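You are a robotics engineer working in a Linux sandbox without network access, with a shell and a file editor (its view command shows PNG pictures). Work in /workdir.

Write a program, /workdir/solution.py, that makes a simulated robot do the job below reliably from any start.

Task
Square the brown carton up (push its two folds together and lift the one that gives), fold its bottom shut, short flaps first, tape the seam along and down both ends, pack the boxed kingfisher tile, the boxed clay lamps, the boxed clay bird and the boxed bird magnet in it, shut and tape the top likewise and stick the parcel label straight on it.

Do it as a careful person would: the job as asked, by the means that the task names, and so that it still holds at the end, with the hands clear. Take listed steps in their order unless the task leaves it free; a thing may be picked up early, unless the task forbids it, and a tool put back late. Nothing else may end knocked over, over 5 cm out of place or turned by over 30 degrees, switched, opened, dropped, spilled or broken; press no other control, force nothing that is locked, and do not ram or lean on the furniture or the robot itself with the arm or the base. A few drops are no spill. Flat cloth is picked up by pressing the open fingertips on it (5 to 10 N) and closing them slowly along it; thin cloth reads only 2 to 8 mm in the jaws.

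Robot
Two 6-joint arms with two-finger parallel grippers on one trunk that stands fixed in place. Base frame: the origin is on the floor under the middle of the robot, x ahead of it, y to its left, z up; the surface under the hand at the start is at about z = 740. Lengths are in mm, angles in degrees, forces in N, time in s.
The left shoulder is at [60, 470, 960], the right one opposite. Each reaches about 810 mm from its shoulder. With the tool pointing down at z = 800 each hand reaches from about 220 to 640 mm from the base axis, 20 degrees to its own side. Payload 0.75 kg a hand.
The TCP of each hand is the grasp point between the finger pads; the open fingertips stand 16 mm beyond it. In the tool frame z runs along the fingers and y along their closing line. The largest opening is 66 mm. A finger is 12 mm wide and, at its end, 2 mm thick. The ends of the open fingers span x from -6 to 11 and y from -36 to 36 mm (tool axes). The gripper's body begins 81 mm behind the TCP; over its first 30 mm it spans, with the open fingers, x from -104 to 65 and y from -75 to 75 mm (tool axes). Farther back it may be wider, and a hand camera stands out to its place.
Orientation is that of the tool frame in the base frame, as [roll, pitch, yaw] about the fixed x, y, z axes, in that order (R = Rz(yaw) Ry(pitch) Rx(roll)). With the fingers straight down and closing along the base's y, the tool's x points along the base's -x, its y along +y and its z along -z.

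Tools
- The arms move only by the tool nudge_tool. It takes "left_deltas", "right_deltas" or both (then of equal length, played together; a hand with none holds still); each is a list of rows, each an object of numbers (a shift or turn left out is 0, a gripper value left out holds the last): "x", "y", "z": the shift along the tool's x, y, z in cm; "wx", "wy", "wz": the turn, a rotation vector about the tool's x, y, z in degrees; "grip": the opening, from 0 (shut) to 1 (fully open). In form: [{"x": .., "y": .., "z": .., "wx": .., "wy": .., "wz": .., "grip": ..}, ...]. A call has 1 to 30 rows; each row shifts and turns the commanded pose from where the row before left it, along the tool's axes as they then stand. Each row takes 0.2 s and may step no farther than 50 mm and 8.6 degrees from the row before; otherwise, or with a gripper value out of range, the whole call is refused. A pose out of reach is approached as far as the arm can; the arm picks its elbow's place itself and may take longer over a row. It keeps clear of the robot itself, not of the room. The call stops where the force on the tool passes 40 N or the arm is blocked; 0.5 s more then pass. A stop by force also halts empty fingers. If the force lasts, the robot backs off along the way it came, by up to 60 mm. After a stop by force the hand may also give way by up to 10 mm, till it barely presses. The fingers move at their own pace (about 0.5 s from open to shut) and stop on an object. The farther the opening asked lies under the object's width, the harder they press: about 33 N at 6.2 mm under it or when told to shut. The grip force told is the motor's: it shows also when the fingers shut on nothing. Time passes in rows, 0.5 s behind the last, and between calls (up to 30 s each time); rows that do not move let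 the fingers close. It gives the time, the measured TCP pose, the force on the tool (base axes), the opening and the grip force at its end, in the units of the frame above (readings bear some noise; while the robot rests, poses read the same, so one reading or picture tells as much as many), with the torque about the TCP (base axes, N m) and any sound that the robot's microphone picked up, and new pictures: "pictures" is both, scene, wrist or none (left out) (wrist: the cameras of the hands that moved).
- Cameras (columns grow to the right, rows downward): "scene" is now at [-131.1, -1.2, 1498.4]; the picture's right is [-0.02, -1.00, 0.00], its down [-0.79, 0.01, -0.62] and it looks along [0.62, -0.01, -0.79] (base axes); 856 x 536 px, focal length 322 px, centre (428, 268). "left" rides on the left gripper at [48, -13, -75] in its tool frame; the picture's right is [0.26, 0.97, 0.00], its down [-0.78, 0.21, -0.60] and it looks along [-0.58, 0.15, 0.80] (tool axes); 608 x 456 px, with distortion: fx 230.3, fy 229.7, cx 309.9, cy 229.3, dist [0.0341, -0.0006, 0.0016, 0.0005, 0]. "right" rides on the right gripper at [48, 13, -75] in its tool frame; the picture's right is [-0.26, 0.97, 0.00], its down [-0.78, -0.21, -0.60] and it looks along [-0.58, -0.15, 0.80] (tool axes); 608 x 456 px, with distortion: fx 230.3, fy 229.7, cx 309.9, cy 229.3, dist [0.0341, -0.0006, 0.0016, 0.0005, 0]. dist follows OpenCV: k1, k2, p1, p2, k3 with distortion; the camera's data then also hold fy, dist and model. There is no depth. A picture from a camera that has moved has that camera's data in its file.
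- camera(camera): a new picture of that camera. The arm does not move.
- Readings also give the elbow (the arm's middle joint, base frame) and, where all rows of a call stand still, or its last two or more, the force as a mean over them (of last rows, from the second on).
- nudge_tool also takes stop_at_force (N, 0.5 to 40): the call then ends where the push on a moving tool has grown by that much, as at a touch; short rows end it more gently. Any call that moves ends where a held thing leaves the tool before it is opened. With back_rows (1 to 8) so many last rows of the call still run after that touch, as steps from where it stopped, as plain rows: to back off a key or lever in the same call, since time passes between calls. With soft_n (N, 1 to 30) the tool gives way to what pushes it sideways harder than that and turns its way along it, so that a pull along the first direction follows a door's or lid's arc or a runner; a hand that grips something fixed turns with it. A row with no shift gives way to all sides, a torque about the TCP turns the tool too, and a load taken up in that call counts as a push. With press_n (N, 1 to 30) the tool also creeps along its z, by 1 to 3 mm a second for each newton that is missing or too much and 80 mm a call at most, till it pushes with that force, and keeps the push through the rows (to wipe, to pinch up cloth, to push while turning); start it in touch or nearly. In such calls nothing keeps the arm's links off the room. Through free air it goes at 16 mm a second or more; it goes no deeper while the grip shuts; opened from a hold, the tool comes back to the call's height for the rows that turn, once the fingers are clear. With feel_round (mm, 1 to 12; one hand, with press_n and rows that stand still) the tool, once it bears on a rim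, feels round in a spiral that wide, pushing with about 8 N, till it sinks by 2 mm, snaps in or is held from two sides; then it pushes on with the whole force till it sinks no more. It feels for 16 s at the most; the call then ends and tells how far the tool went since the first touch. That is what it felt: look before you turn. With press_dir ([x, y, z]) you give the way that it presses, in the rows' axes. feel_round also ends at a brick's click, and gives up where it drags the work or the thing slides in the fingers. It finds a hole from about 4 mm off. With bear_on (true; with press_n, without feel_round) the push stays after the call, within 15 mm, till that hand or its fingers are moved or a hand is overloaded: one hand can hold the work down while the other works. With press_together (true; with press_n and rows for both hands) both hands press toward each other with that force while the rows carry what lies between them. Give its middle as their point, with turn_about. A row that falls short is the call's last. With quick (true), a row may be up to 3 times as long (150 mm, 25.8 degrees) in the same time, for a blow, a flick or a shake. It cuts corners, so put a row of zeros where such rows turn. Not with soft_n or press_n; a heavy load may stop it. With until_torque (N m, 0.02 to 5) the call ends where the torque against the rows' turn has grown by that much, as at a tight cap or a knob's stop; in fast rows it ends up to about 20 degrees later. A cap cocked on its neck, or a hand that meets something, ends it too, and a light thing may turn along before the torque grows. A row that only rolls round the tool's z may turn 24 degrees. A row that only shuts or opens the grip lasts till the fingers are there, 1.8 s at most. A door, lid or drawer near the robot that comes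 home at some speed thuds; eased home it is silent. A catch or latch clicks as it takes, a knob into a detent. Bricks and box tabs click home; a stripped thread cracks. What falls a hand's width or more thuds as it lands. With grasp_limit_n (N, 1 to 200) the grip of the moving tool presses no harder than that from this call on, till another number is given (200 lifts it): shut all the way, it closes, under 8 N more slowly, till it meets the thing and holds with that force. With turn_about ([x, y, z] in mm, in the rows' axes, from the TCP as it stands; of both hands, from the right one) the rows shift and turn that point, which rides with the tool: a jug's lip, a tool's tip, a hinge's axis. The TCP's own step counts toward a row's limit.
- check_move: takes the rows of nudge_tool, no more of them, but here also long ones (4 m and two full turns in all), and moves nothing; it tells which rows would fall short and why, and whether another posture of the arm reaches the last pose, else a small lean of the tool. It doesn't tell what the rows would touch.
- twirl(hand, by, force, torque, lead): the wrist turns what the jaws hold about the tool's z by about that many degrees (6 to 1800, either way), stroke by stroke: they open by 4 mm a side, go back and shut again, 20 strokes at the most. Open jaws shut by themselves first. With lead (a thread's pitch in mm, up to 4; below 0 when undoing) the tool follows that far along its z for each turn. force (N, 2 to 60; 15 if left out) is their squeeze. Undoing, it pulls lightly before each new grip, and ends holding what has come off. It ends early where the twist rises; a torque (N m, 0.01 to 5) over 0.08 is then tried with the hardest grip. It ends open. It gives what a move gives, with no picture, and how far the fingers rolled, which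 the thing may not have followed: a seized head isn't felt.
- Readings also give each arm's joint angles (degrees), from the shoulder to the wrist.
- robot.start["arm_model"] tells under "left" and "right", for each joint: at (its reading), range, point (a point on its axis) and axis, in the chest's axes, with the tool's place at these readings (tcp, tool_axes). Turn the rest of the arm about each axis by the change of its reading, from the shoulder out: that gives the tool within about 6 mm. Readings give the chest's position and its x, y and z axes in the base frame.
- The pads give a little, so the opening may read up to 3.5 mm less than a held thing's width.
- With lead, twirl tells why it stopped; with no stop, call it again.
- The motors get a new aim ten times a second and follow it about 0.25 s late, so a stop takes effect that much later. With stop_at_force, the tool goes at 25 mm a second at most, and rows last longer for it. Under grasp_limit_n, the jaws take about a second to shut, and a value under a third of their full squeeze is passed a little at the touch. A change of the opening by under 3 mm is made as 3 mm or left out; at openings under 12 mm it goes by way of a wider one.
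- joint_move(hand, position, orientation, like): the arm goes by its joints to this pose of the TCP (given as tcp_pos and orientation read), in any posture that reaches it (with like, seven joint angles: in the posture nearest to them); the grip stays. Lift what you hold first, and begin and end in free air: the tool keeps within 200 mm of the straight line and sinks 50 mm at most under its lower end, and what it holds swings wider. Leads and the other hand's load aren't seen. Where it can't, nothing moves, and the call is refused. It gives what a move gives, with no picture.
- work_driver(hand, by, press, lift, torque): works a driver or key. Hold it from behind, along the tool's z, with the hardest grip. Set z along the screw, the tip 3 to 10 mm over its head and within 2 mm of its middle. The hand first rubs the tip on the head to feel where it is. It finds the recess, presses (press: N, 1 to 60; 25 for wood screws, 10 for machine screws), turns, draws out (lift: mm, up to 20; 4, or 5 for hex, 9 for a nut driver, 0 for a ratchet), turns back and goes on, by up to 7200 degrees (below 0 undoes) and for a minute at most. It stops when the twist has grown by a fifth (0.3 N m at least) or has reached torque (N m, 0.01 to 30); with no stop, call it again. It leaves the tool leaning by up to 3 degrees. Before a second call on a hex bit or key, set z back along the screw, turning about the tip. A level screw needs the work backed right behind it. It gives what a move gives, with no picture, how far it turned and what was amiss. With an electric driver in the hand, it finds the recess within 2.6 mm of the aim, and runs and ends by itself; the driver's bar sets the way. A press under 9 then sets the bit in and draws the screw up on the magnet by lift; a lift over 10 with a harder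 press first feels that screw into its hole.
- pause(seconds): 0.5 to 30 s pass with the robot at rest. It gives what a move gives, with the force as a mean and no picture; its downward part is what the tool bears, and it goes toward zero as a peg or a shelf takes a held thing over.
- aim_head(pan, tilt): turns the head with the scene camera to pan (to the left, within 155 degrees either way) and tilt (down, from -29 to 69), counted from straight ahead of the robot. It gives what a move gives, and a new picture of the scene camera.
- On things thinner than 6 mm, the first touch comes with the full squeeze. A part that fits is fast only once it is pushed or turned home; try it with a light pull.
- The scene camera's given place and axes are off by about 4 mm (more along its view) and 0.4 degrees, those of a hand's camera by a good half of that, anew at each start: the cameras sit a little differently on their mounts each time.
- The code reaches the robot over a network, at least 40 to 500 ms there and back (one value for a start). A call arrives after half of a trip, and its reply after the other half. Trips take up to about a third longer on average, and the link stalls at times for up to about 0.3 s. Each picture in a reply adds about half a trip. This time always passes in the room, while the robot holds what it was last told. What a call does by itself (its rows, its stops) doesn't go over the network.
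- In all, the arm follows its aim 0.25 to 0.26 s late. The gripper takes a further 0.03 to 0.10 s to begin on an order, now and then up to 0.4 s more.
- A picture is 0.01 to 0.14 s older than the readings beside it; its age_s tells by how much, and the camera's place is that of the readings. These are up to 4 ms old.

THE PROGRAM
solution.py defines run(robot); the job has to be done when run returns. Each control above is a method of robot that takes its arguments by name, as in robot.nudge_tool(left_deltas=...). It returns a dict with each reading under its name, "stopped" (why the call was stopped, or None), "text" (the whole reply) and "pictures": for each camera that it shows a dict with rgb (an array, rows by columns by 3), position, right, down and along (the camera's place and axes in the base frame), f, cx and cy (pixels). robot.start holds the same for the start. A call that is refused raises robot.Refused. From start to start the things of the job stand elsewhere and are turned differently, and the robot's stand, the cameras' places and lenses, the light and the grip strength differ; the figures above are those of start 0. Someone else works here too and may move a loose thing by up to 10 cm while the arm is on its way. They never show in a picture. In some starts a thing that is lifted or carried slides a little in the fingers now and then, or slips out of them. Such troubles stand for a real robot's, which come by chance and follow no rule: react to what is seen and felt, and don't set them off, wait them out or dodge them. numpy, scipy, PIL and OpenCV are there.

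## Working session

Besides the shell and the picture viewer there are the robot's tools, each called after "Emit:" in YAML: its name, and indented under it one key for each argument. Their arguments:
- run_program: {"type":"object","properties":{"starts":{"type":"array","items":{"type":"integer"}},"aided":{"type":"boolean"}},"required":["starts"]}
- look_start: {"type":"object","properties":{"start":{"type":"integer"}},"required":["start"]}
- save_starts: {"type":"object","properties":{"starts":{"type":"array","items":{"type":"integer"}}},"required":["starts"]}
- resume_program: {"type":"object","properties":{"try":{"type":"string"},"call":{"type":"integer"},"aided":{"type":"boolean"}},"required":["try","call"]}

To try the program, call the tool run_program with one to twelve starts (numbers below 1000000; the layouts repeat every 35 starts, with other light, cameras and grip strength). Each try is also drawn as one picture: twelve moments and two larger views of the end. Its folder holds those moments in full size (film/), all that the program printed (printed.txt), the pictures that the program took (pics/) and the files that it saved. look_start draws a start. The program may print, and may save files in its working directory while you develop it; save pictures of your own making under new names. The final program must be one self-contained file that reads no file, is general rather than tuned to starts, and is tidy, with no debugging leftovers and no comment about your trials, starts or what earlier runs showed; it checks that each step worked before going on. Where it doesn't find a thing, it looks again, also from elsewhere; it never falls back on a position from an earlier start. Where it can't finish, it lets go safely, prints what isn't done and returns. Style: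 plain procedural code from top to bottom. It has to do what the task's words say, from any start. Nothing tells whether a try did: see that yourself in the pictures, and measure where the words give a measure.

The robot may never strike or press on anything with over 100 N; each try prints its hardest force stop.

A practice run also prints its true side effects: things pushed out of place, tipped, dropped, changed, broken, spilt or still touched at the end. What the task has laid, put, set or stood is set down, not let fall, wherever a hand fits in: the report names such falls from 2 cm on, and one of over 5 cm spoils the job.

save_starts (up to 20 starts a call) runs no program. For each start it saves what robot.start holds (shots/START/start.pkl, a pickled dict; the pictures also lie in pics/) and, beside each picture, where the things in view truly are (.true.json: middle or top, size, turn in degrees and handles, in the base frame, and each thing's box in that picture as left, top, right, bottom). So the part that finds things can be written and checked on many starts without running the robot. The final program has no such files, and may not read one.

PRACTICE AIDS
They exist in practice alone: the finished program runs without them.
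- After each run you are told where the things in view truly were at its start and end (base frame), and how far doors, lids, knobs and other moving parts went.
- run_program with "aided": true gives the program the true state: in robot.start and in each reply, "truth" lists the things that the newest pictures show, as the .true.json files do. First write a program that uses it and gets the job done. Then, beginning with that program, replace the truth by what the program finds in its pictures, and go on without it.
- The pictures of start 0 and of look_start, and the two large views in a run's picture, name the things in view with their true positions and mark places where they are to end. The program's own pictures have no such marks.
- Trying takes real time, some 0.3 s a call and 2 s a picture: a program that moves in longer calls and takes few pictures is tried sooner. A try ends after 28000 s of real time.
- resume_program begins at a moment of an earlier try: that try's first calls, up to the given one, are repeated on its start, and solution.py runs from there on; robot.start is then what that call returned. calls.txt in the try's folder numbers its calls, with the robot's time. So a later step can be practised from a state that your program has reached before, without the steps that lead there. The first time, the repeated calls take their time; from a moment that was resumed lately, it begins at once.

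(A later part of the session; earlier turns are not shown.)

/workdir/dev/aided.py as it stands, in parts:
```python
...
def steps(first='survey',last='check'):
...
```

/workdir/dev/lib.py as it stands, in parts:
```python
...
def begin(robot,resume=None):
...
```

```bash
cd /workdir && grep -n "^def " src/e_steps.py src/d2_find.py src/f_run.py && cat src/f_run.py
```

```text
src/e_steps.py:5:def close_in(hover, find, within=6):
src/e_steps.py:14:def begin_both(options, route, enough, own=None):
src/e_steps.py:33:def fold_stop(out, up, tilt=20):
src/e_steps.py:39:def fold_lifter(out, up, angle=2):
src/e_steps.py:47:def dragged(hand, angle, shift=0):
src/e_steps.py:53:def drag_needed(hand, spare):
src/e_steps.py:64:def drag_flat(hand, *drag):
src/e_steps.py:87:def hover_at_folds():
src/e_steps.py:97:def open_carton():
src/e_steps.py:171:def flap_grip():
src/e_steps.py:177:def find_pinched(point):
src/e_steps.py:184:def pin_sleeve(point):
src/e_steps.py:194:def stand_carton(pinned):
src/e_steps.py:258:def lead_in(angle):
src/e_steps.py:265:def fold_short_flaps(farthest, seconds):
src/e_steps.py:288:def fold_long_flaps(farthest, seconds):
src/e_steps.py:310:def within_reach(step, *arguments):
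src/e_steps.py:319:def fold_flaps():
src/e_steps.py:335:def splay_flaps():
src/e_steps.py:360:def clasping(hand, point, e, sway, tilt, out):
src/e_steps.py:366:def finger_back(hand):
src/e_steps.py:370:def squeeze(az, newtons):
src/e_steps.py:374:def carry_clasped(stations, options, landed, newtons, half=LONG):
src/e_steps.py:412:def shove_carton(place):
src/e_steps.py:433:def carry_level(place, az, tilts, half=LONG):
src/e_steps.py:447:def shift_carton(place, az, slack=1):
src/e_steps.py:464:def turn_round():
src/e_steps.py:473:def roll_carton(stance):
src/e_steps.py:495:def grip_gun(axes, middle):
src/e_steps.py:501:def gun_pitch():
src/e_steps.py:506:def gun_depth():
src/e_steps.py:511:def check_gun_depth():
src/e_steps.py:517:def pivot_gun_to(pitch):
src/e_steps.py:523:def gun_at(point, axes, own):
src/e_steps.py:527:def gun_over_board(up):
src/e_steps.py:534:def gun_way_round():
src/e_steps.py:541:def hanging(rise):
src/e_steps.py:546:def take_gun():
src/e_steps.py:588:def return_gun():
src/e_steps.py:614:def hold_flaps():
src/e_steps.py:633:def rolling(along, up, lean):
src/e_steps.py:639:def roll(*places, push=(0, 0), **options):
src/e_steps.py:645:def roll_on_wall(side, places, pushes=(9, 10, 10, 10)):
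src/e_steps.py:669:def lay_tape():
src/e_steps.py:712:def tape_seam(place):
src/e_steps.py:746:def plan_setting(name, grip):
src/e_steps.py:764:def toward_left_shoulder(point):
src/e_steps.py:768:def taking(good, grip):
src/e_steps.py:775:def draw_nearer(good):
src/e_steps.py:787:def plan_taking(name):
src/e_steps.py:806:def take_good(name):
src/e_steps.py:837:def set_good(name):
src/e_steps.py:858:def pack(name):
src/e_steps.py:871:def take_label():
src/e_steps.py:906:def stick_label():
src/d2_find.py:5:def good_shape(good):
src/d2_find.py:19:def gun_shape():
src/d2_find.py:27:def label_shape():
src/d2_find.py:31:def feeder_shape():
src/d2_find.py:36:def carton_shape(box):
src/d2_find.py:44:def worth(match):
src/d2_find.py:49:def pose_of(thing):
src/d2_find.py:53:def note(thing, pose):
src/d2_find.py:60:def seek(views, model, thing, swing, reach=130):
src/d2_find.py:67:def lookout(hand, point, number=0):
src/d2_find.py:74:def step_aside(hands, point, number=0):
src/d2_find.py:79:def look_from_aside(hands, point, number=0):
src/d2_find.py:84:def refind(thing, model, swing, hands, movable, least=0.42):
src/d2_find.py:98:def discover(views, thing, model, swing):
src/d2_find.py:110:def find_all(views):
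src/d2_find.py:127:def find_gun():
src/d2_find.py:131:def find_fallen_gun(near):
src/d2_find.py:141:def find_label():
src/d2_find.py:145:def find_good(name):
src/d2_find.py:149:def in_carton(point):
src/d2_find.py:153:def find_fallen(name, near):
src/d2_find.py:170:def find_flat():
src/d2_find.py:174:def match_shear(box, shears, reach):
src/d2_find.py:189:def find_sleeve():
src/d2_find.py:197:def find_stood():
src/d2_find.py:205:def match_flap(views, box, k):
src/d2_find.py:220:def find_carton(movable=HANDS):
src/d2_find.py:224:def watch_taping():
src/d2_find.py:234:def find_flaps(*numbers):
src/d2_find.py:244:def find_long_flaps():
src/d2_find.py:250:def find_carton_anew(hands):
src/d2_find.py:272:def in_hand(hand, model, axes, middle, reach, swing):
src/d2_find.py:282:def find_held_gun(swing=50, trust=0):
src/d2_find.py:294:def holds_good(name):
src/d2_find.py:298:def find_held_good(name):
src/d2_find.py:310:def find_packed(name):
src/d2_find.py:321:def taped_share():
src/d2_find.py:338:def taped_parts():
src/d2_find.py:350:def find_held_label():
src/d2_find.py:366:def label_is_straight():
src/f_run.py:5:def square_up():
src/f_run.py:13:def turn_over():
src/f_run.py:22:def open_top():
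src/f_run.py:28:def label_parcel():
src/f_run.py:34:def check_label():
src/f_run.py:39:def recover():
src/f_run.py:60:def attempt(step, *arguments):
src/f_run.py:74:def let_go():
src/f_run.py:98:def run(robot):


# ---------------------------------------------------------------- the job

def square_up():
    if NOW.box.stance == "sleeve":
        pinned = NOW.box.shear < 10
        if pinned:
            open_carton()
        stand_carton(pinned)


def turn_over():
    if NOW.box.stance == "bottom up":
        roll_carton("on its side")
    if NOW.box.stance == "on its side":
        roll_carton("upright")
    if NOW.box.stance != "upright":
        raise Failed("the carton did not turn over")


def open_top():
    if min(NOW.box.flaps[:2]) > -20:
        shift_carton(pack_place(), -90, 0.6)
    within_reach(splay_flaps)


def label_parcel():
    if ARM["right"].holds is None:
        take_label()
    stick_label()


def check_label():
    if not label_is_straight():
        NOW.flaws.append("stick the label on straight")


def recover():
    """After a mishap: see what the hands still hold, draw them clear, put the gun back, and find the things again."""
    left, right, tips = ARM["left"], ARM["right"], {hand: where(hand, TIP) for hand in HANDS}
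    good = left.holds if left.holds and not holds_good(left.holds) else None
    gun = right.holds == "gun" and opening("right") < 15
    for hand, lost in zip(HANDS, (good, gun)):
        if lost:
            ARM[hand].holds, ARM[hand].load = None, 0.0
        if ARM[hand].holds is None and opening(hand) > 1:
            jaws(**{hand: opening(hand) + 20})
    rise(*HANDS)
    if right.holds == "gun":
        return_gun()
    if good:
        find_fallen(good, tips["left"])
    if gun:
        find_fallen_gun(tips["right"])
    if hasattr(NOW, "goods"):
        find_carton_anew([hand for hand in HANDS if ARM[hand].holds is None])


def attempt(step, *arguments):
    """Do a step. If it goes wrong, recover and take it up from what is seen then."""
    for mishaps in range(5):
        try:
            if mishaps:
                recover()
            return step(*arguments)
        except Failed:
            log("MISHAP", sys.exc_info()[1]);trouble()  # DEV
            play({hand: [joints(hand)] for hand in HANDS}, push={hand: 0 * Z for hand in HANDS})  # both hands let up together
            if mishaps == 4:
                raise


def let_go():
    """Lay what the hands hold back where it was taken."""
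    for hand in HANDS:
        try:
            rise(hand)
            if ARM[hand].holds == "gun":
                return_gun()
            elif ARM[hand].holds:
                over, there = ARM[hand].taken
                travel(**{hand: over})
                go(**{hand: there}, speed=50)
                jaws(**{hand: opening(hand) + 10})
                rise(hand)
        except Failed as reason:
            print("The", hand, "hand could not be cleared:", reason)


JOB = ([("find the things", lambda: find_all(survey())), ("square the carton up", square_up), ("fold the bottom shut", fold_flaps),
        ("tape the bottom", lambda: tape_seam(roll_place())), ("turn the carton over", turn_over), ("open the top", open_top)]
       + [("pack the boxed " + name, pack, name) for name in GOODS]
       + [("fold the top shut", fold_flaps), ("tape the top", lambda: tape_seam(work_place())), ("stick the label on", label_parcel),
          ("look the label over", check_label)])


def run(robot):
    wake(robot)
    NOW.flaws, undone = [], [name for name, *_ in JOB]
    try:
        for name, *step in JOB:
            attempt(*step)
            undone.remove(name)
    except Exception as reason:  # whatever ends the job, the hands let go safely
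        print("Stopped:", reason)
        let_go()
    if NOW.flaws + undone:
        print("Not done:", ", ".join(NOW.flaws + undone))
```

```bash
cd /workdir && ls runs/109_start1056 runs/109_start1056/pics | head -80; cat runs/109_start1056/printed.txt; sed -n 30,125p runs/109_start1056/calls.txt | cut -c1-220
```

```text
runs/109_start1056:
calls.txt
film
film.png
pics
printed.txt
solution.py

runs/109_start1056/pics:
000_left.json
000_left.png
000_right.json
000_right.png
000_scene.json
000_scene.png
001_scene.json
001_scene.png
005_left.json
005_left.png
006_right.json
006_right.png
009_left.json
009_left.png
010_right.json
010_right.png
013_left.json
013_left.png
014_right.json
014_right.png
017_left.json
017_left.png
018_right.json
018_right.png
020_left.json
020_left.png
021_right.json
021_right.png
024_left.json
024_left.png
025_right.json
025_right.png
027_left.json
027_left.png
028_right.json
028_right.png
031_left.json
031_left.png
032_right.json
032_right.png
033_scene.json
033_scene.png
037_scene.json
037_scene.png
038_left.json
038_left.png
039_right.json
039_right.png
046_scene.json
046_scene.png
047_left.json
047_left.png
048_right.json
048_right.png
051_scene.json
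051_scene.png
052_left.json
052_left.png
053_right.json
053_right.png
060_scene.json
060_scene.png
061_left.json
061_left.png
062_right.json
062_right.png
066_scene.json
066_scene.png
067_left.json
067_left.png
068_right.json
Stopped: a thing was not found
Not done: square the carton up, fold the bottom shut, tape the bottom, turn the carton over, open the top, pack the boxed kingfisher tile, pack the boxed clay lamps, pack the boxed clay bird, pack the boxed bird magnet, fold the top shut, tape the top, stick the label on, look the label over
30 52.7 s nudge_tool
31 52.9 s camera
32 53.1 s camera
33 53.3 s camera
34 55.1 s nudge_tool
35 56.8 s nudge_tool
36 58.4 s nudge_tool
37 59.5 s nudge_tool
38 61.1 s nudge_tool
39 61.2 s camera
40 61.5 s camera
41 61.7 s camera
42 63.3 s nudge_tool
43 65.0 s nudge_tool
44 65.1 s camera
45 65.4 s camera
46 65.6 s camera
47 67.4 s nudge_tool
48 69.1 s nudge_tool
49 70.7 s nudge_tool
50 71.7 s nudge_tool
51 73.4 s nudge_tool
52 73.5 s camera
53 73.8 s camera
54 74.0 s camera
55 78.6 s nudge_tool
56 80.5 s nudge_tool
57 80.6 s camera
58 80.8 s camera
59 81.1 s camera
60 84.9 s nudge_tool
61 86.5 s nudge_tool
62 88.8 s nudge_tool
63 90.0 s nudge_tool
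64 91.5 s nudge_tool
65 92.7 s nudge_tool
66 94.1 s nudge_tool
67 95.4 s nudge_tool
68 96.6 s nudge_tool
69 97.9 s nudge_tool
70 99.1 s nudge_tool
71 100.5 s nudge_tool
72 102.0 s nudge_tool
73 103.5 s nudge_tool
74 104.9 s nudge_tool
75 106.5 s nudge_tool
76 108.2 s nudge_tool
77 110.0 s nudge_tool
78 111.9 s nudge_tool
79 113.5 s nudge_tool
80 115.0 s nudge_tool
81 116.8 s nudge_tool
82 119.5 s nudge_tool
83 119.6 s camera
84 119.8 s camera
85 120.1 s camera
86 128.0 s nudge_tool
87 129.6 s nudge_tool
88 131.1 s nudge_tool
89 131.2 s camera
90 131.4 s camera
91 131.7 s camera
92 137.2 s nudge_tool
93 138.3 s nudge_tool
94 139.3 s nudge_tool
95 141.8 s nudge_tool
96 144.2 s nudge_tool
97 150.3 s nudge_tool
98 150.4 s camera
99 150.6 s camera
100 150.9 s camera
101 169.4 s nudge_tool
102 171.2 s nudge_tool
103 171.3 s camera
104 171.6 s camera
105 171.8 s camera
106 176.8 s nudge_tool
107 177.0 s camera
108 177.2 s camera
109 177.4 s camera
110 180.8 s nudge_tool
111 181.0 s camera
112 181.2 s camera
113 181.5 s camera
114 187.0 s nudge_tool
115 187.1 s camera
116 187.4 s camera
117 187.6 s camera
118 191.7 s nudge_tool
119 192.7 s nudge_tool
120 193.8 s nudge_tool
121 196.4 s nudge_tool
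122 199.0 s nudge_tool
123 202.7 s nudge_tool
124 202.8 s camera
125 203.1 s camera
```

```bash
cd /workdir && sed -n 1,256p src/e_steps.py
```

```text
# ---------------------------------------------------------------- closing in

def close_in(hover, find, within=6):
    """Hover at a thing and look again from there, till it lies where it was last seen. Gives what hovering gave."""
    for _ in range(5):
        result, postures = hover(), [ARM[hand].q for hand in HANDS]
        if find() < within:
            return result if all(ARM[hand].q is q for hand, q in zip(HANDS, postures)) else hover()
    raise Failed("a thing would not keep still")


def begin_both(options, route, enough, own=None):
    """Choose a route about the carton for each hand, and go with shut fingers to where they begin."""
    def hover():
        chosen = {hand: roomiest(hand, options, lambda option: route(hand, option), enough, clear_of=loose_points()) for hand in HANDS}
        travel(*[chosen[hand][1] for hand in HANDS], grip={"left": 0, "right": 0})
        return chosen

    for hand in HANDS:
        ARM[hand].push_at = own(hand) if own else TIP
    routes = {hand: route(hand, option) for hand, (_, _, option) in close_in(hover, find_carton, 10).items()}
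    both(routes, 0, rest=0)
    return routes


# ---------------------------------------------------------------- squaring up

CORNER, EDGE = np.array([6, 0, 16.0]), np.array([0, -33, 16.0])  # of the shut left fingertips, of the open right one


def fold_stop(out, up, tilt=20):
    """The left hand's pose with its shut fingertips beside the left fold."""
    c, e, n = sleeve()
    return at(c - e * (105 + out) - n * 35 + Z * up, tool(e * sin(tilt) - Z * cos(tilt), x=e), CORNER)


def fold_lifter(out, up, angle=2):
    """The right hand's pose with one fingertip at the right fold, which first rises from the elbow: the shoulder bears the push."""
    c, e, n = sleeve()
    point = c + e * (105 + out + 150 * cos(angle)) - n * 35 + Z * (up + 150 * (sin(angle) - sin(2)))
    tilt, sway = np.interp(angle, [10, 80], [18, 45]), np.interp(angle, [2, 10, 25], [-2, 3, 0])
    return at(point, turn(unit(cross(Z, point - SHOULDER["right"])) * sway) @ tool(-e * sin(tilt) - Z * cos(tilt), x=-n), EDGE)


def dragged(hand, angle, shift=0):
    """The flat carton as it lies when a hand has dragged its end round by an angle, and so far to the left."""
    c, e, _ = sleeve()
    return carton_state(c + (e - rot_z(-angle) @ e) * (75 - 108 * MIRROR[hand]) - e * shift, NOW.box.az - angle, "sleeve", 2)


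def drag_needed(hand, spare):
    """How far the flat carton has to turn and shift for the right hand to clear the gun and its board, or the left one the robot."""
    box, states = NOW.box, [dragged(hand, angle) for angle in range(25)]
    roll = np.array([NOW.gun.middle + rot_z(NOW.gun.az) @ [39 + 55 * cos(a), 7.5 + 55 * sin(a), 28] for a in range(0, 360, 10)])
    for angle, NOW.box in enumerate(states):
        if NOW.box.az < -106 or spare < (fold_stop(0, 0)[0][0] - 392 if hand == "left" else hand_clearance(fold_lifter(7, 0), 66, roll)):
            break
    (c, e, n), NOW.box = sleeve(), box
    return angle, max(0, 13 + spare - off_board(c + e * 255 - n * 35)) * (hand == "right")


def drag_flat(hand, *drag):
    """Turn and shift the flat carton by dragging one end along under the fingertips."""
    (c, e, n), side = sleeve(), MIRROR[hand]
    ARM[hand].push_at = TIP
    log("drag", "%s%d,%.0f" % (hand[0], *drag))  # DEV

    def on_carton(up, angle=0, shift=0):
        along = rot_z(-angle) @ e * side
        point = c + e * (75 - 108 * side - shift) + along * 258 - n * 35 + Z * (up + 10 + side)
        return at(point, leaning(along, 18, 45 + 45 * side))

    travel(**{hand: roomiest(hand, (130, 100), lambda high: [on_carton(high), on_carton(0)], 5)[1]}, grip={hand: 0})
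    go(**{hand: on_carton(65)})
    if find_flat() < 10:
        go(**{hand: on_carton(13)})
        go(**{hand: on_carton(0)}, speed=30, push={hand: -Z * 7})
        go(**{hand: on_carton(0, *drag)}, speed=35, push={hand: unit(on_carton(0, *drag)[0] - on_carton(0)[0]) * 4 - Z * 7}, rest=3)
        go(**{hand: on_carton(20, *drag)}, push={hand: 0 * Z}, speed=60, rest=0)
        go(**{hand: on_carton(110, *drag)})
        NOW.box = dragged(hand, *drag)
        find_flat()


def hover_at_folds():
    """Bring the hands over the folds."""
    for hand in HANDS * 2:
        if any(drag_needed(hand, 3)):
            drag_flat(hand, *drag_needed(hand, 10))
    high, low = (fold_stop(8, 150), fold_lifter(8, 150)), (fold_stop(-10, 60), fold_lifter(6, 75))
    travel(*[roomiest(hand, [0], lambda _: [a, b])[1] for hand, a, b in zip(HANDS, high, low)], grip={"left": 0, "right": 66})
    go(*low)


def open_carton():
    """Push the two folds together, lift the right one till the walls stand, and pin the carton down by that fold."""
    def stop(out, up=0, angle=0):
        return fold_stop(out, floor + up, np.interp(angle, [45, 70], [20, 28]))

    def span():
        return np.linalg.norm((where("right", EDGE) - where("left", CORNER)) @ np.column_stack([e, Z]))

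    def raise_wall(angle, push, **options):
        go(stop(0.5, 0, angle), fold_lifter(0.5, asked, angle), speed=np.interp(angle, [2, 25], [20, 50]),
           push={"left": e * push - min(push, 5) * Z, "right": -(e * cos(angle) + Z * sin(angle)) * push}, **options)

    close_in(hover_at_folds, find_flat)
    ARM["left"].push_at, ARM["right"].push_at = CORNER, EDGE
    (_, e, _), floor = sleeve(), 4.1

    # Feel for the table with both hands. The left one first edges a good aside that stands too near its fold.
    crowded = hand_clearance(fold_stop(6, floor), 0, loose_points()) < 8
    if crowded:
        go(left=[stop(-32, 19), stop(36, 19)], speed=50)
    go([stop(-10, 17), stop(6, 15)], fold_lifter(7, 18), speed=80, rest=0)
    go(stop(6, -6), fold_lifter(6, -5), speed=25, rest=3)
    felt, table = where("left", CORNER)[2] - TABLE, where("right", EDGE)[2] - TABLE - 0.8
    log("table %.1f %.1f" % (felt - floor, table), bool(crowded), force("left")[2], force("right")[2])  # DEV
    if max(felt - floor, table) > 6.5:
        if felt - floor > 6.5:  # the carton lies too near the goods' board
            rise(*HANDS)
            drag_flat("left", 0, -20)
        raise Failed("the fingertips did not get down beside the folds")
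    NOW.edge_height = asked = np.clip(NOW.edge_height or table + FOLD_EDGE, table + 7, table + 11)
    floor = felt
    go(stop(6), fold_lifter(8, asked + 4), speed=30, rest=0)
    go(left=stop(-2), speed=20, push={"left": -2 * Z})
    NOW.box.middle = NOW.box.middle + e * max(0, (where("left", CORNER) - NOW.box.middle) @ e + 107)

    # The right fingertip has to meet the fold's edge: lower it lifts the whole carton, higher it slips over.
    for _ in range(7):
        go(stop(1), fold_lifter(6, asked + 4), push={"left": -2 * Z, "right": 0 * Z}, speed=30, rest=1)
        for push in (3, 8):
            raise_wall(2, push)
            height, slipped = where("right", EDGE)[2] - TABLE, span() < 356
            if slipped:
                NOW.edge_height = min(max(height - 4, table + 5), NOW.edge_height)
            wrong = 3 if slipped else height - NOW.edge_height
            if not -2.5 < wrong < 2:
                break
        log("edge off %.1f s%.1f" % (wrong, span()))  # DEV
        if -1.8 < wrong < 1:
            break
        asked -= 0.7 * np.clip(wrong, -3, 3)
    for push in (16, 19, 22, 24, 26):
        if span() < 353:
            NOW.edge_height -= 1
            raise Failed("a fingertip slipped over its fold")
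        raise_wall(2, push)
        if (force("right") - force("left")) @ e > 54 or force("right") @ e > 31:
            break

    flat = span()
    for angle, share in ((5, 1), (8, 0.9), (11, 0.8), (16, 0.7), (25, 0.55)):
        raise_wall(angle, push * share)
    log("span %.1f -> %.1f push %d" % (flat, span(), push))  # DEV
    if not 2.2 < flat - span() < 16:
        for angle in (16, 8, 2):
            raise_wall(angle, 6)
        NOW.edge_height += 1.3 if flat - span() < 8 else -0.7
        raise Failed("the fold did not give")
    for angle, push in ((35, 8), (50, 5), (65, 4), (77, 5), (85, 11)):
        raise_wall(angle, push)
    go(stop(14, 14, 90), fold_lifter(0.5, asked, 89), push={"left": 0 * Z, "right": -e * 1.5 - Z * 11}, speed=30)
    go(left=[stop(30, 46, 90), stop(60, 156, 90)], speed=100)
    NOW.box.shear = 90


def flap_grip():
    """Where the left bottom flap of the lying carton is pinched."""
    c, e, n = sleeve()
    return c - e * 105 + 75 * (e * cos(NOW.box.shear) + Z * sin(NOW.box.shear)) - n * 100.5 + Z * 3.5


def find_pinched(point):
    """Find the lying carton whose flap is pinched at a point, which holds its walls square."""
    _, e, n = sleeve()
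    NOW.box.middle, NOW.box.shear = np.r_[(point + e * 105 + n * 100.5)[:2], TABLE], 90
    find_sleeve()


def pin_sleeve(point):
    """Press the right fingertip down on the upper right edge of the carton that is pinched at a point."""
    ARM["right"].push_at = EDGE
    find_pinched(point)
    poses = [fold_lifter(-4, FOLD_EDGE + up, NOW.box.shear) for up in (100, 55, 0)]
    travel(right=roomiest("right", [0], lambda _: poses)[1], grip={"right": 66})
    go(right=poses[1])
    go(right=poses[2], speed=35, push={"right": -Z * 11})


def stand_carton(pinned):
    """Pinch the left bottom flap, overbend the creases while the right hand pins the carton, and stand it bottom up."""
    ARM["left"].push_at = np.zeros(3)
    goal = np.r_[work_place(), 963.5]

    def pinching(e, pitch):
        n = cross(Z, e)
        return tool(n * cos(pitch) - Z * sin(pitch), x=-Z * cos(pitch) - n * sin(pitch))

    def flip(hand, pitch, point):
        """From the pinch up and round to the work place; the right jaws let their flap turn."""
        e, middle, poses = sleeve()[1], point + sleeve()[1] * LONG, []
        for share in np.linspace(0, 1, 10):
            side = rot_z(wrap(-90 - NOW.box.az) * share) @ e
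            place = middle + (goal - middle) * share + Z * (40 - 25 * share + 45 * sin(180 * share))
            turned = min(share / 0.88, 1) * min(90, 127 - pitch) if hand == "left" else np.interp(share, [0, 0.88, 1], [0, 24, 38])
            poses.append((place + side * LONG * MIRROR[hand], pinching(side, pitch + turned)))
        return poses

    def route(hand, pitch, point):
        e = sleeve()[1]
        place, rotation = point + e * LONG * (1 + MIRROR[hand]), pinching(e, pitch)
        back = place - sleeve()[2] * 54
        return [(back + e * 30 * MIRROR[hand] + Z * 90, rotation), (back + Z * 52, rotation), (place, rotation)] + flip(hand, pitch, point)

    find_sleeve()
    _, first, pitch = roomiest("left", (35, 40, 45, 30), lambda pitch: route("left", pitch, flap_grip()), 12)
    travel(left=first, grip={"left": 66})
    for tries_left in (2, 1, 0):
        close_in(lambda: go(left=route("left", pitch, flap_grip())[1], grip={"left": 66}), find_sleeve, 12)
        point, e = flap_grip(), sleeve()[1]
        go(left=route("left", pitch, point)[2], speed=60)
        settle("left", own=np.zeros(3), within=2)
        jaws(20, left=0)
        if 0.3 < opening("left") < 9:
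            break
        jaws(left=66)
        if not tries_left:
            raise Failed("the left hand missed the flap")
    if not pinned:
        pin_sleeve(point)
    arc = [(point + 210 * (Z * sin(a) + e * (1 - cos(a))), pinching(e, pitch)) for a in np.linspace(0, 48, 7)]
    go(arc[1:], aim("right"), speed=100, push={"right": -4 * Z})
    call("pause", seconds=8)
    go(arc[-2::-1], shifted("right", Z * 30 + e * 25), speed=100, push={"right": 0 * Z})
    point = point + e * max(8, (point + e * 2 * LONG)[1] - 80)
    go(left=(point, pinching(e, pitch)), speed=60)
    ARM["right"].push_at = np.zeros(3)
    find_pinched(point)
    right, first, _ = roomiest("right", (35, 42, 50, 58), lambda pitch: route("right", pitch, point), 12)
    travel(right=first, grip={"right": 66})
    go(right=right[1])
    go(right=right[2], speed=60)
    jaws(5, right=0)
    go(flip("left", pitch, point), right[3:], speed=120, spin=30)
    go(*[[shifted(hand, -Z * 12), shifted(hand, X * 16 - Z * 14)] for hand in HANDS], speed=40)
    jaws(left=30, right=30)
    go(*[(aim(hand)[0] + Z * 58 - X * 20, turn(-Y * 10) @ aim(hand)[1]) for hand in HANDS])
    NOW.box = carton_state(work_place() + [40, 0], -88, "bottom up", 86)
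    find_stood()


# ---------------------------------------------------------------- the flaps
```

```bash
cd /workdir && sed -n 36,272p src/d2_find.py; cat tmp/fp.py; cat tmp/cs.py
```

```text
def carton_shape(box):
    if box.shear < 10:
        return shape([oblong(-102, 42, -126.5, 126.5, 7), oblong(48, 252, -126.5, 126.5, 10.5), oblong(-105, 255, -50, 50, 11)], "card", 9)
    return shape((carton_faces(box) - box.middle) @ rot_z(box.az), "card", 9)


# ---------------------------------------------------------------- finding the things

def worth(match):
    """One figure for how well a shape matched: about 0.6 where it lies, 0.3 elsewhere."""
    return match[1] @ [1, 0.25]


def pose_of(thing):
    return thing.middle, rot_z(thing.az)


def note(thing, pose):
    """Give a thing its new place. Tells how far it has moved."""
    turned, shift = wrap(azimuth(pose[1][:, 0]) - thing.az), np.linalg.norm(pose[0] - thing.middle)
    thing.middle, thing.az = pose[0], thing.az + turned
    return max(shift, 1.5 * abs(turned))


def seek(views, model, thing, swing, reach=130):
    """Match a shape near a thing's last place, or farther off if it fits clearly better there."""
    near = fit(views, model, pose_of(thing), 20, 15)
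    far = fit(views, model, pose_of(thing), reach, swing) if worth(near) < 0.62 else near
    return far if worth(far) > worth(near) + 0.07 else near


def lookout(hand, point, number=0):
    """Joint angles at which a hand, from a place on its own side, looks at a point."""
    place = np.array([(330, 300, 1090), (480, 330, 1060), (300, 170, 1150)][number]) * [1, -MIRROR[hand], 1] + Y * np.clip(point[1], -100, 200)
    postures = [posture(hand, (place, tool(point - place, x=rot_z(az) @ X) @ rot_y(12))) for az in range(0, 360, 30)]
    return max(postures, key=lambda q: -99 if q is None else min(margin(q), q[4], 30) - np.abs(q - ARM[hand].q).sum() / 50)


def step_aside(hands, point, number=0):
    """Take hands out of the scene camera's way, open them and turn their cameras to a point."""
    travel(**{hand: lookout(hand, point, number) for hand in hands}, grip={hand: 66 for hand in hands})


def look_from_aside(hands, point, number=0):
    step_aside(hands, point, number)
    return look("scene", *hands)


def refind(thing, model, swing, hands, movable, least=0.42):
    """Look for a thing again, from elsewhere too if it doesn't show and hands may move. Tells how far it has moved."""
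    NOW.views = look("scene", *hands)
    match = seek(NOW.views, model, thing, swing)
    for number in range(3 * bool(movable)):
        if worth(match) < least:
            NOW.views = look_from_aside(movable, thing.middle, number)
            match = seek(NOW.views, model, thing, swing, 130 + 80 * number)
    report(thing, match)  # DEV
    if worth(match) < least and movable:
        raise Failed("a thing was not found")
    return note(thing, match[0]) if worth(match) >= least else 0


def discover(views, thing, model, swing):
    """Find a thing within a wide part of the table by the scene view, then closely by the views nearest to it."""
    pose, _ = fit(views[-1:], model, pose_of(thing), 240, swing)
    near = [view for view in views[:-1] if np.all(np.abs(project(view, pose[0]) - view.middle) < view.middle - 40)]
    match = fit(sorted(near, key=lambda view: np.linalg.norm(view.eye - pose[0]))[:6] + views[-1:], model, pose, 8, 6)
    report(thing, match)  # DEV
    if worth(match) > 0.4:
        note(thing, match[0])
    else:
        refind(thing, model, swing, (), HANDS)


def find_all(views):
    """The carton lies ahead, the goods to its left, the gun and the label to its right."""
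    views = [digest(view) for view in views]
    NOW.origin, NOW.box = np.array([450, 100]), carton_state([450, 100], -90, "sleeve", 2)
    discover(views, NOW.box, carton_shape(NOW.box), 30)
    x, y = NOW.origin = NOW.box.middle[:2]
    NOW.edge_height, NOW.gun_place, NOW.goods, NOW.packed = None, None, {}, {}
    NOW.gun = SimpleNamespace(middle=np.array([x, y - 350, BOARD + 29]), az=0)
    NOW.label = SimpleNamespace(middle=np.array([x, y - 480, BOARD + 75]), az=0)
    discover(views, NOW.gun, gun_shape(), 45)
    discover(views, NOW.label, feeder_shape(), 45)
    NOW.board = NOW.label.middle + rot_z(NOW.label.az) @ Y * BOARD_BESIDE_LABEL, rot_z(NOW.label.az)
    for name in GOODS:
        good = NOW.goods[name] = good_state(name, np.array([x, y + 290, BOARD]), 0)
        discover(views, good, good_shape(good), 180)


def find_gun():
    return refind(NOW.gun, gun_shape(), 60, ["right"], ["right"])


def find_fallen_gun(near):
    """Find the gun that has slipped, on its board or on the table."""
    NOW.views = look_from_aside(HANDS, np.r_[near[:2], TABLE])
    match = max((fit(NOW.views, gun_shape(), (np.r_[near[:2], level + 29], np.eye(3)), 200, 180) for level in (TABLE, BOARD)), key=worth)
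    report(NOW.gun, match)  # DEV
    if worth(match) < 0.42:
        raise Failed("the gun was not found")
    note(NOW.gun, match[0])


def find_label():
    return refind(NOW.label, feeder_shape(), 60, ["right"], ["right"])


def find_good(name):
    return refind(NOW.goods[name], good_shape(NOW.goods[name]), 180, ["left"], ["left"])


def in_carton(point):
    return NOW.box.stance == "upright" and np.all(np.abs((point - NOW.box.middle) @ rot_z(NOW.box.az))[:2] < (LONG, WIDE))


def find_fallen(name, near):
    """Find a good that has slipped or tipped: where it lies, on which of its faces, and on the table or a board."""
    for number in range(3):
        NOW.views, options = look_from_aside(HANDS, np.r_[near[:2], TABLE], number), []
        for way, level in itertools.product(range(4), (TABLE + 3, BOARD)):
            good = good_state(name, np.r_[near[:2], level], 0, way)
            options.append((fit(NOW.views, good_shape(good), pose_of(good), 110 + 70 * number, 90 if way else 180), good))
        free = [(match, good) for match, good in options if np.linalg.norm((match[0][0] - NOW.label.middle)[:2]) > 30]
        match, good = max(free or options, key=lambda option: worth(option[0]))
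        report(good, match)  # DEV
        if worth(match) > 0.42 and match[1][0] > 0.25:
            note(good, match[0])
            NOW.goods[name] = good
            return
    raise Failed("the " + name + " was not found")


def find_flat():
    return refind(NOW.box, carton_shape(NOW.box), 30, HANDS, HANDS)


def match_shear(box, shears, reach):
    """Find the carton's place together with the angle at which its walls stand, first among given angles."""
    pose = pose_of(box)
    for _ in range(2):
        matches = []
        for box.shear in shears:
            matches.append(fit(NOW.views, carton_shape(box), pose, reach, reach / 2.5))
        best = np.argmax([worth(match) for match in matches])
        box.shear, pose = shears[best], matches[best][0]
        shears, reach = box.shear + (shears[1] - shears[0]) * np.linspace(-0.5, 0.5, 5), 8
    report(box, matches[best])  # DEV
    note(box, pose)
    return worth(matches[best])


def find_sleeve():
    """Find the lying, squared carton. Tells how far the flap to be pinched has moved."""
    before, NOW.views = flap_grip(), look("scene", *HANDS)
    if match_shear(NOW.box, np.arange(50, 115, 12), 35) < 0.4:
        raise Failed("the squared carton was not found")
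    return np.linalg.norm(flap_grip() - before)


def find_stood():
    """Find the carton just stood up, whose walls may not be square yet."""
    NOW.views = look_from_aside(HANDS, lid()[0])
    note(NOW.box, seek(NOW.views, carton_shape(NOW.box), NOW.box, 45, 160)[0])
    if match_shear(NOW.box, np.arange(78, 99, 5), 12) < 0.42:
        raise Failed("the carton does not stand")


def match_flap(views, box, k):
    """Set a flap to the angle at which its edges show best."""
    angles, found, before = np.arange(-105, 88 if k > 1 else 135, 1.5), [], box.flaps[k]
    for box.flaps[k] in angles:
        faces, total = carton_faces(box), 0
        points, along = outline(faces[4 + k], 7)
        for view in views:
            seen = in_sight(view.eye, points, faces) & (outside(points, (faces[4 + k, :2].mean(0), rot_z(box.az), 110 * np.eye(3)[int(k < 2)])) > 25)
            if seen.any():
                blur = 1.5 * view.focal[0] / np.linalg.norm(faces[4 + k, 2] - view.eye)
                total += edge_support(view, points[seen], along[seen], np.zeros((1, 3)), blur).sum()
        found.append(total)
    box.flaps[k] = angles[np.argmax(np.array(found) - np.minimum(np.abs(angles - before) / 8, 7))]


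def find_carton(movable=HANDS):
    return refind(NOW.box, carton_shape(NOW.box), 45, HANDS, movable)


def watch_taping():
    """Follow the gun in the hand, and the carton if it has clearly moved: the hands and the gun hide much of it."""
    find_held_gun(20, 0.03)
    match = seek(NOW.views, carton_shape(NOW.box), NOW.box, 45)
    report(NOW.box, match)  # DEV
    before = pose_of(NOW.box)
    if worth(match) > 0.42 and note(NOW.box, match[0]) < 9:
        note(NOW.box, before)


def find_flaps(*numbers):
    """Find the carton, and the angles of the flaps that were just bent."""
    box = NOW.box
    find_carton()
    for k in numbers:
        match_flap(NOW.views, box, k)
    note(box, fit(NOW.views, carton_shape(box), pose_of(box), 6, 4)[0])
    report(box)  # DEV


def find_long_flaps():
    """The long flaps' angles show from the carton's ends, and only with no hand over it."""
    step_aside(HANDS, lid()[0])
    find_flaps(2, 3)


def find_carton_anew(hands):
    """Find the carton after a mishap, which may have left it in the stance before or after the one it was meant to have."""
    box, stances, options = NOW.box, list(STANCES), []
    NOW.views, number = look_from_aside(hands, box.middle + Z * 60), stances.index(box.stance)
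    if box.stance == "sleeve":
        options = [carton_state(box.middle, box.az, "sleeve", shear) for shear in (2, 60, 75, 90)] + [carton_state(work_place(), -90, "bottom up")]
    elif box.stance != "bottom up" and not NOW.packed:
        options = [carton_state(box.middle, box.az, stance) for stance in stances[number - 1:number + 2] if stance != box.stance]
    matches = [fit(NOW.views, carton_shape(option), pose_of(option), 130, 45) for option in [box] + options]
    best = np.argmax([worth(match) for match in matches] + 0.04 * np.eye(len(matches))[0])
    NOW.box = box = ([box] + options)[best]
    report(box, matches[best])  # DEV
    note(box, matches[best][0])
    if not STANCES[box.stance][0] and not box.taped:
        if box.stance == "bottom up" and max(box.flaps) < 25:
            match_shear(box, np.arange(78, 99, 5), 12)
        for k in (2, 3, 0, 1):
            if k > 1 or max(box.flaps[2:]) < 25:
                match_flap(NOW.views, box, k)
        report(box)  # DEV


def in_hand(hand, model, axes, middle, reach, swing):
# usage: fp.py run n:cam[:x0,y0,w] ... -> tmp/a.png  (pictures of a run of the final build; n = picture number)
import sys,glob,cv2,numpy as np
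run=sys.argv[1];ims=[]
for a in sys.argv[2:]:
    if ':' not in a: run=a;continue
    n,cam,*c=a.split(':');F=glob.glob('/workdir/runs/%s/pics/*_%s.png'%(run,{'s':'scene','l':'left','r':'right'}[cam]))
    num=lambda f:int(f.split('/')[-1].split('_')[0])
    f=min(F,key=lambda f:abs(num(f)-int(n)));im=cv2.imread(f)
    if cam=='s' or c:
        x0,y0,w=map(int,c[0].split(',')) if c else (290,90,340);im=im[y0:y0+w*3//4,x0:x0+w]
    im=cv2.resize(im,(440,330),interpolation=cv2.INTER_AREA if im.shape[1]>440 else cv2.INTER_CUBIC);cv2.putText(im,str(num(f)),(4,18),0,.6,(255,0,255),2);ims.append(im)
k=min(3,len(ims));ims+=[0*ims[0]]*(-len(ims)%k)
cv2.imwrite('/workdir/tmp/a.png',np.vstack([np.hstack(ims[i:i+k]) for i in range(0,len(ims),k)]))
# usage: cs.py run [from] : call string, and scene picture numbers against call numbers
import sys,glob
r=sys.argv[1];a=int(sys.argv[2]) if len(sys.argv)>2 else 0
L=[l.split() for l in open('/workdir/runs/%s/calls.txt'%r)]
out=[{'nudge_tool':'n','camera':'c','joint_move':'J','pause':'P','aim_head':'H'}.get(l[3],'?') for l in L]
for i in range(a,len(out),100): print('%4d'%(i+1),''.join(out[i:i+100]),L[i][1])
P=sorted((int(f.split('/')[-1].split('_')[0]),f.split('_')[-1][0]) for f in glob.glob('/workdir/runs/%s/pics/*.png'%r))
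C=[i+1 for i,c in enumerate(out) if c=='c']
print('call>pic',' '.join('%d>%d'%(c,p[0]) for c,p in list(zip(C[::-1],P[::-1]))[::-1] if p[1]=='s' and c>a))
```

```bash
cd /workdir && python tmp/cs.py 109_start1056 && python tmp/fp.py 109_start1056 66:s 98:s 99:l 100:r 105:s 106:l 107:r 116:s 122:s
```

```text
   1 HJJnccnccnccnccnccnccnccncccnncccnnnnncccnncccnnnnncccnncccnnnnnnnnnnnnnnnnnnnnnnncccnnncccnnnnnnccc 1.1
 101 nncccncccncccncccnnnnnncccnncccncccncccncccnnnnnncccnncccncccncccncccnnnnnncccnncccncccncccncccnnn 169.4
call>pic 28>33 31>37 39>46 44>51 52>60 57>66 83>98 89>105 98>116 103>122 107>126 111>130 115>134 124>144 129>150 133>154 137>158 141>162 150>172 155>178 159>182 163>186 167>190 176>200 181>206 185>210 189>214 193>218
```

View /workdir/tmp/a.png

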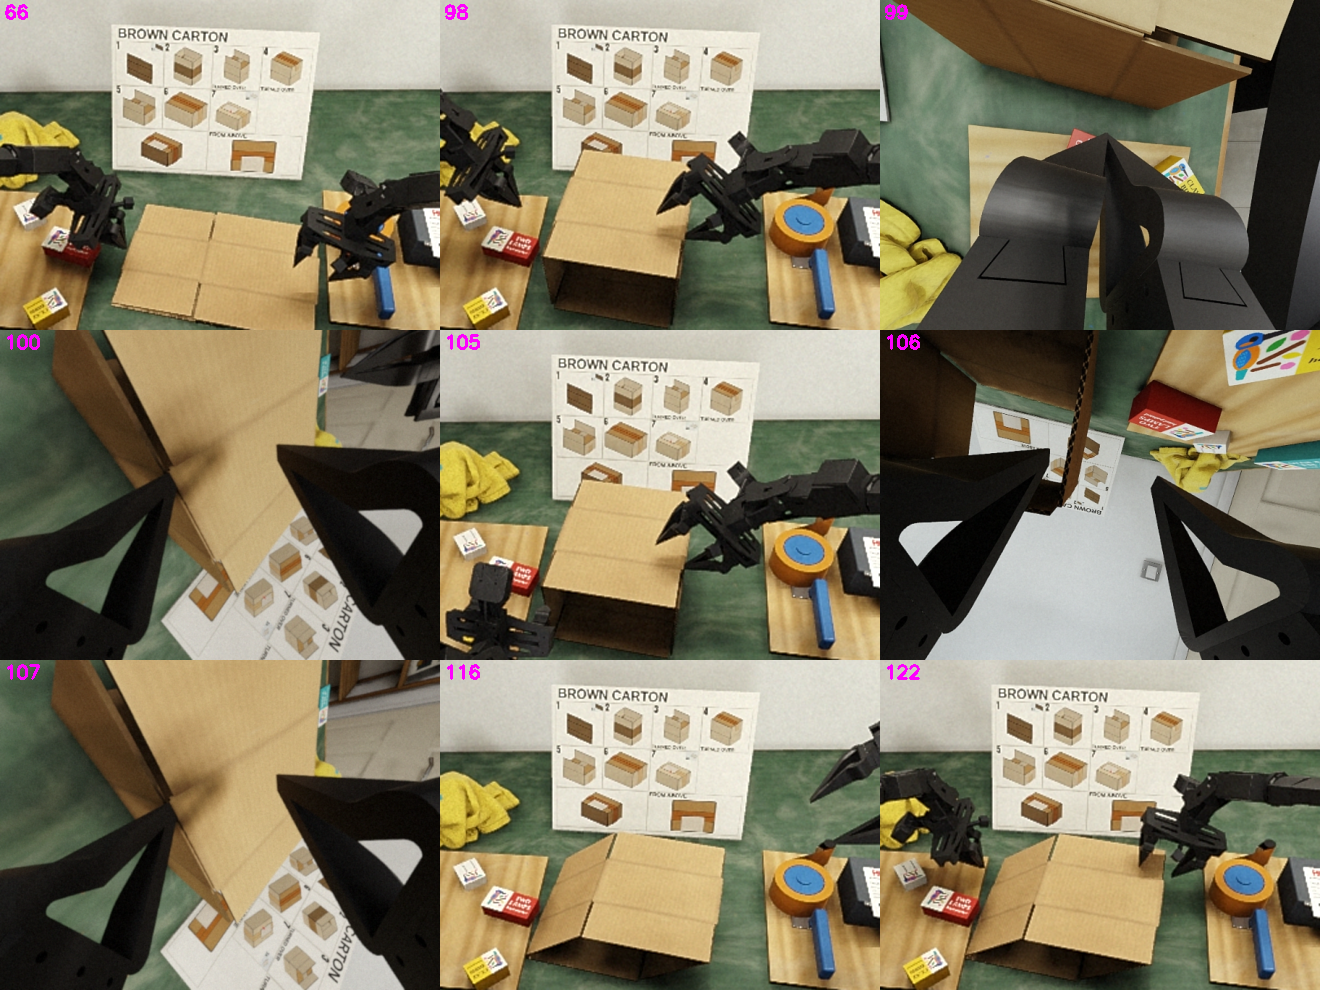

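```bash
cd /workdir && cat dev/aided.py dev/rep.py | head -150 && cat > solution.py <<'E'
exec(open('/workdir/dev/aided.py').read())
def run(robot):
    begin(robot);steps('survey','stand')
E
```

```text
exec(open('/workdir/dev/h.py').read());exec(open('/workdir/dev/rep.py').read())
import traceback
NAMES='survey stand foldB tapeB roll splay pack0 pack1 pack2 pack3 foldT tapeT label check'.split()
def steps(first='survey',last='check'):
    J=JOB;NOW.flaws=[]
    for n,(_,*step) in list(zip(NAMES,J))[NAMES.index(first):NAMES.index(last)+1]:
        try: attempt(*step)
        except Exception as x:
            print('FAILED in',n,'call',NOW.n,repr(x),[(a.name,a.lineno) for a in traceback.extract_tb(x.__traceback__)][-4:]);peek();return
        ck(n)
    print('FLAWS' if NOW.flaws else 'ALL OK',NOW.flaws)
# dev reports: compare vision with truth (if aided), dump views for offline work
import inspect
def log(*a):
    with open('log.txt','a') as f: print('%3d'%NOW.n,*a,file=f)
def dump(kind,V,**extra):
    out=[]
    for i,v in enumerate(V):
        f='v%03d_%d_%s.png'%(NOW.n,i,v.name);cv2.imwrite(f,v.rgb[:,:,::-1]);w=SimpleNamespace(**{k:x for k,x in vars(v).items() if k not in('hsv','free','layers')});w.rgb=f;out.append(w)
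    with open('looks.pkl','ab') as f: pickle.dump(dict(n=NOW.n,kind=kind,views=out,truth=copy.deepcopy(NOW.T),prior=copy.deepcopy({k:getattr(NOW,k,None) for k in('box','gun','held','packed','goods','label','origin','pinch')}),**extra),f)
def fresh(n):
    t=NOW.T.get(n);return t if t and t['n']>NOW.n-4 else None
def report(thing,match=None):
    st=[f.function for f in inspect.stack()[1:4]];who=[f for f in st if f.startswith(('find_','check_','watch_'))][0]
    if match is None:
        sh=lambda n:n[13:].replace(' bottom flap','B').replace(' top flap','T').replace('front','f').replace('back','b').replace('left','l').replace('right','r').replace(' wall','W')
        return log('   flaps',thing.flaps,' '.join('%s=%.0f'%(sh(n),t['now']) for n,t in sorted(NOW.T.items()) if 'now' in t and fresh(n) and abs(t['now'])>1.5 and n[13:] not in('back wall','right wall')))
    (p,R),q=match;az=azimuth(R[:,0]);name=None
    if hasattr(thing,'stance'): name='brown carton'
    else:
        c=[(np.linalg.norm(np.array(t['centre'])-p),n) for n,t in NOW.T.items() if 'centre' in t and n.startswith(('boxed','blue tape','parcel')) or n=='brown carton']
        if c: name=min(c)[1]
    t=NOW.T.get(name);err=''
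    if t:
        c=np.array(t['centre'],float)
        if getattr(thing,'stance','') in('bottom up','upright'): m=rot_z(t['yaw']+90)@X;c=min((c+s*m*WIDE for s in(1,-1)),key=lambda x:np.linalg.norm((x-p)[:2]))
        err='%s err %s %.1f tilt %.0f%s'%(name[-6:],(p-c)[:2],wrap(az-t['yaw'],90),t['tilt'],'' if fresh(name) else ' stale')
    log(who,getattr(thing,'stance',''),'sh%d'%thing.shear if hasattr(thing,'shear') else '','w %.2f (%.2f)'%(worth(match),q[0]),'at',p[:2].astype(int),'%.0f'%az,'moved',(p-thing.middle)[:2].round().astype(int),'%.0f'%wrap(az-thing.az),err)
    if who!='find_all': dump(who,NOW.views,thing=copy.deepcopy(thing),match=match)
def report_gun(found):
    s='';T=fresh('blue tape gun')
    if T:
        p,R=where('right');w=R.T@(np.array(T['centre'])-np.array(T['handles'][0]));s='true %.1f'%azimuth(w[[0,2]])
    log('held gun w %.2f pitch %.1f'%(found,gun_pitch()),s,'grip',-NOW.held.axes.T@NOW.held.middle,'g',opening('right'));dump('held gun',NOW.views)
def report_good(name,grip,seen,found):
    log('held',name,'w %.2f'%found,'slid',seen[0]-grip[0],turn_of(grip[1].T@seen[1]),'g',opening('left'));dump('held good',NOW.views,name=name,grip=list(grip))
def report_label(match,across,off):
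    t=fresh('parcel label');p,R=where('right');log('held label w %.2f twist %.1f aside %.1f'%(worth(match),np.degrees(np.arcsin(match[0][1][:,0]@across)),off@across),'err',t and (match[0][0]-np.array(t['centre']),t['yaw'],t['tilt']),'box az %.1f'%NOW.box.az);dump('held label',NOW.views)
def trouble():
    import traceback
    x=sys.exc_info()[1];print('\n%d MISHAP'%NOW.n,x,[(a.name,a.lineno) for a in traceback.extract_tb(x.__traceback__) if 'e_steps' in a.filename][-2:])
_find_all=find_all
def find_all(views):
    dump('survey',views);log('calib px %.2f n %d'%(NOW.calibration[0],len(NOW.calibration[1])),[NOW.error[h][6:] for h in HANDS]);NOW.calibration=None;_find_all(views)
```

Emit:
run_program:
  starts: [1056]
  aided: true

```text
start 1056: the program ran to its end; ended at 419 s after 226 calls; force stops 0; side effects: none; picture: runs/110_start1056/film.png
truly, at the start (base frame, mm): brown carton middle [427.0, -9.0, 742.0], turned -101.0 degrees; boxed kingfisher tile middle [517.0, 422.0, 765.0], turned 169.0 degrees; brown carton inside top [383.0, -1.0, 818.0], turned -101.0 degrees; boxed clay lamps middle [443.0, 202.0, 767.0], turned -110.0 degrees; boxed clay bird middle [303.0, 224.0, 770.0], turned 126.0 degrees; boxed bird magnet middle [530.0, 298.0, 763.0], turned 32.0 degrees; parcel label middle [422.0, -487.0, 827.0], turned -99.0 degrees; brown carton back bottom flap middle [310.0, -139.0, 751.0], turned to 0.0 degrees (shut 90.0, open 0.0); brown carton back wall middle [398.0, -156.0, 751.0], turned to 178.0 degrees (shut 90.0, open 0.0); brown carton front bottom flap middle [340.0, 8.0, 742.0], turned to 0.0 degrees (shut 90.0, open 0.0); brown carton left bottom flap middle [350.0, 37.0, 748.0], turned to 0.0 degrees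 (shut 90.0, open 0.0); brown carton back top flap middle [485.0, -174.0, 751.0], turned to 0.0 degrees (shut 90.0, open 0.0); brown carton left wall middle [433.0, 20.0, 748.0], turned to 2.0 degrees (shut 90.0, open 0.0); brown carton front top flap middle [514.0, -27.0, 742.0], turned to 0.0 degrees (shut 90.0, open 0.0); brown carton left top flap middle [516.0, 3.0, 748.0], turned to 0.0 degrees (shut 90.0, open 0.0); blue tape gun middle [436.0, -355.0, 781.0], turned -9.0 degrees
truly, at the end (base frame, mm): brown carton middle [562.0, 30.0, 742.0], turned -97.0 degrees; boxed kingfisher tile middle [517.0, 422.0, 765.0], turned 169.0 degrees; brown carton inside top [518.0, 36.0, 819.0], turned -97.0 degrees; boxed clay lamps middle [444.0, 203.0, 767.0], turned -110.0 degrees; boxed clay bird middle [303.0, 224.0, 770.0], turned 126.0 degrees; boxed bird magnet middle [530.0, 298.0, 763.0], turned 32.0 degrees; parcel label middle [422.0, -487.0, 827.0], turned -99.0 degrees; brown carton back bottom flap middle [458.0, -95.0, 806.0], turned to 0.0 degrees (shut 90.0, open 0.0); brown carton right bottom flap middle [458.0, -133.0, 772.0], turned to -0.0 degrees (shut 90.0, open 0.0); brown carton back wall middle [546.0, -106.0, 806.0], turned to 156.1 degrees (shut 90.0, open 0.0); order ware board middle [443.0, 295.0, 746.0], turned -95.0 degrees; brown carton left bottom flap middle [482.0, 77.0, 775.0], turned to 1.4 degrees (shut 90.0, open 0.0)
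truly, parts that move: brown carton back bottom flap turns from 90 (shut) to 0 (open) degrees: 0 at the start, 0 to 0 on the way, 0 at the end; brown carton back wall turns from 90 (shut) to 0 (open) degrees: 178 at the start, 90 to 178 on the way, 156.1 at the end; brown carton front bottom flap turns from 90 (shut) to 0 (open) degrees: 0 at the start, -0.1 to 0.2 on the way, -0.1 at the end; brown carton left bottom flap turns from 90 (shut) to 0 (open) degrees: 0 at the start, -0.7 to 3.9 on the way, 1.4 at the end; brown carton back top flap turns from 90 (shut) to 0 (open) degrees: 0 at the start, 0 to 0 on the way, 0 at the end; brown carton left wall turns from 90 (shut) to 0 (open) degrees: 2 at the start, 2 to 90 on the way, 23.9 at the end; brown carton front top flap turns from 90 (shut) to 0 (open) degrees: 0 at the start, 0 to 0.4 on the way, 0.4 at the end; brown carton left top flap turns from 90 (shut) to 0 (open) degrees: 0 at the start, 0 to 0 on the way, 0 at the end
survey:28 
92 MISHAP the squared carton was not found [('stand_carton', 223), ('close_in', 9)]

136 MISHAP the left hand missed the flap [('stand_carton', 232)]

172 MISHAP the squared carton was not found [('stand_carton', 223), ('close_in', 9)]

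198 MISHAP a thing was not found [('open_carton', 109), ('close_in', 9)]

224 MISHAP a thing was not found [('open_carton', 109), ('close_in', 9)]
FAILED in stand call 225 Failed('a thing was not found') [('open_carton', 109), ('close_in', 9), ('find_flat', 171), ('refind', 94)]
226 LOOK s bW=156.1 lB=1.4 C [562  30 742] yaw -97 tilt 0
```

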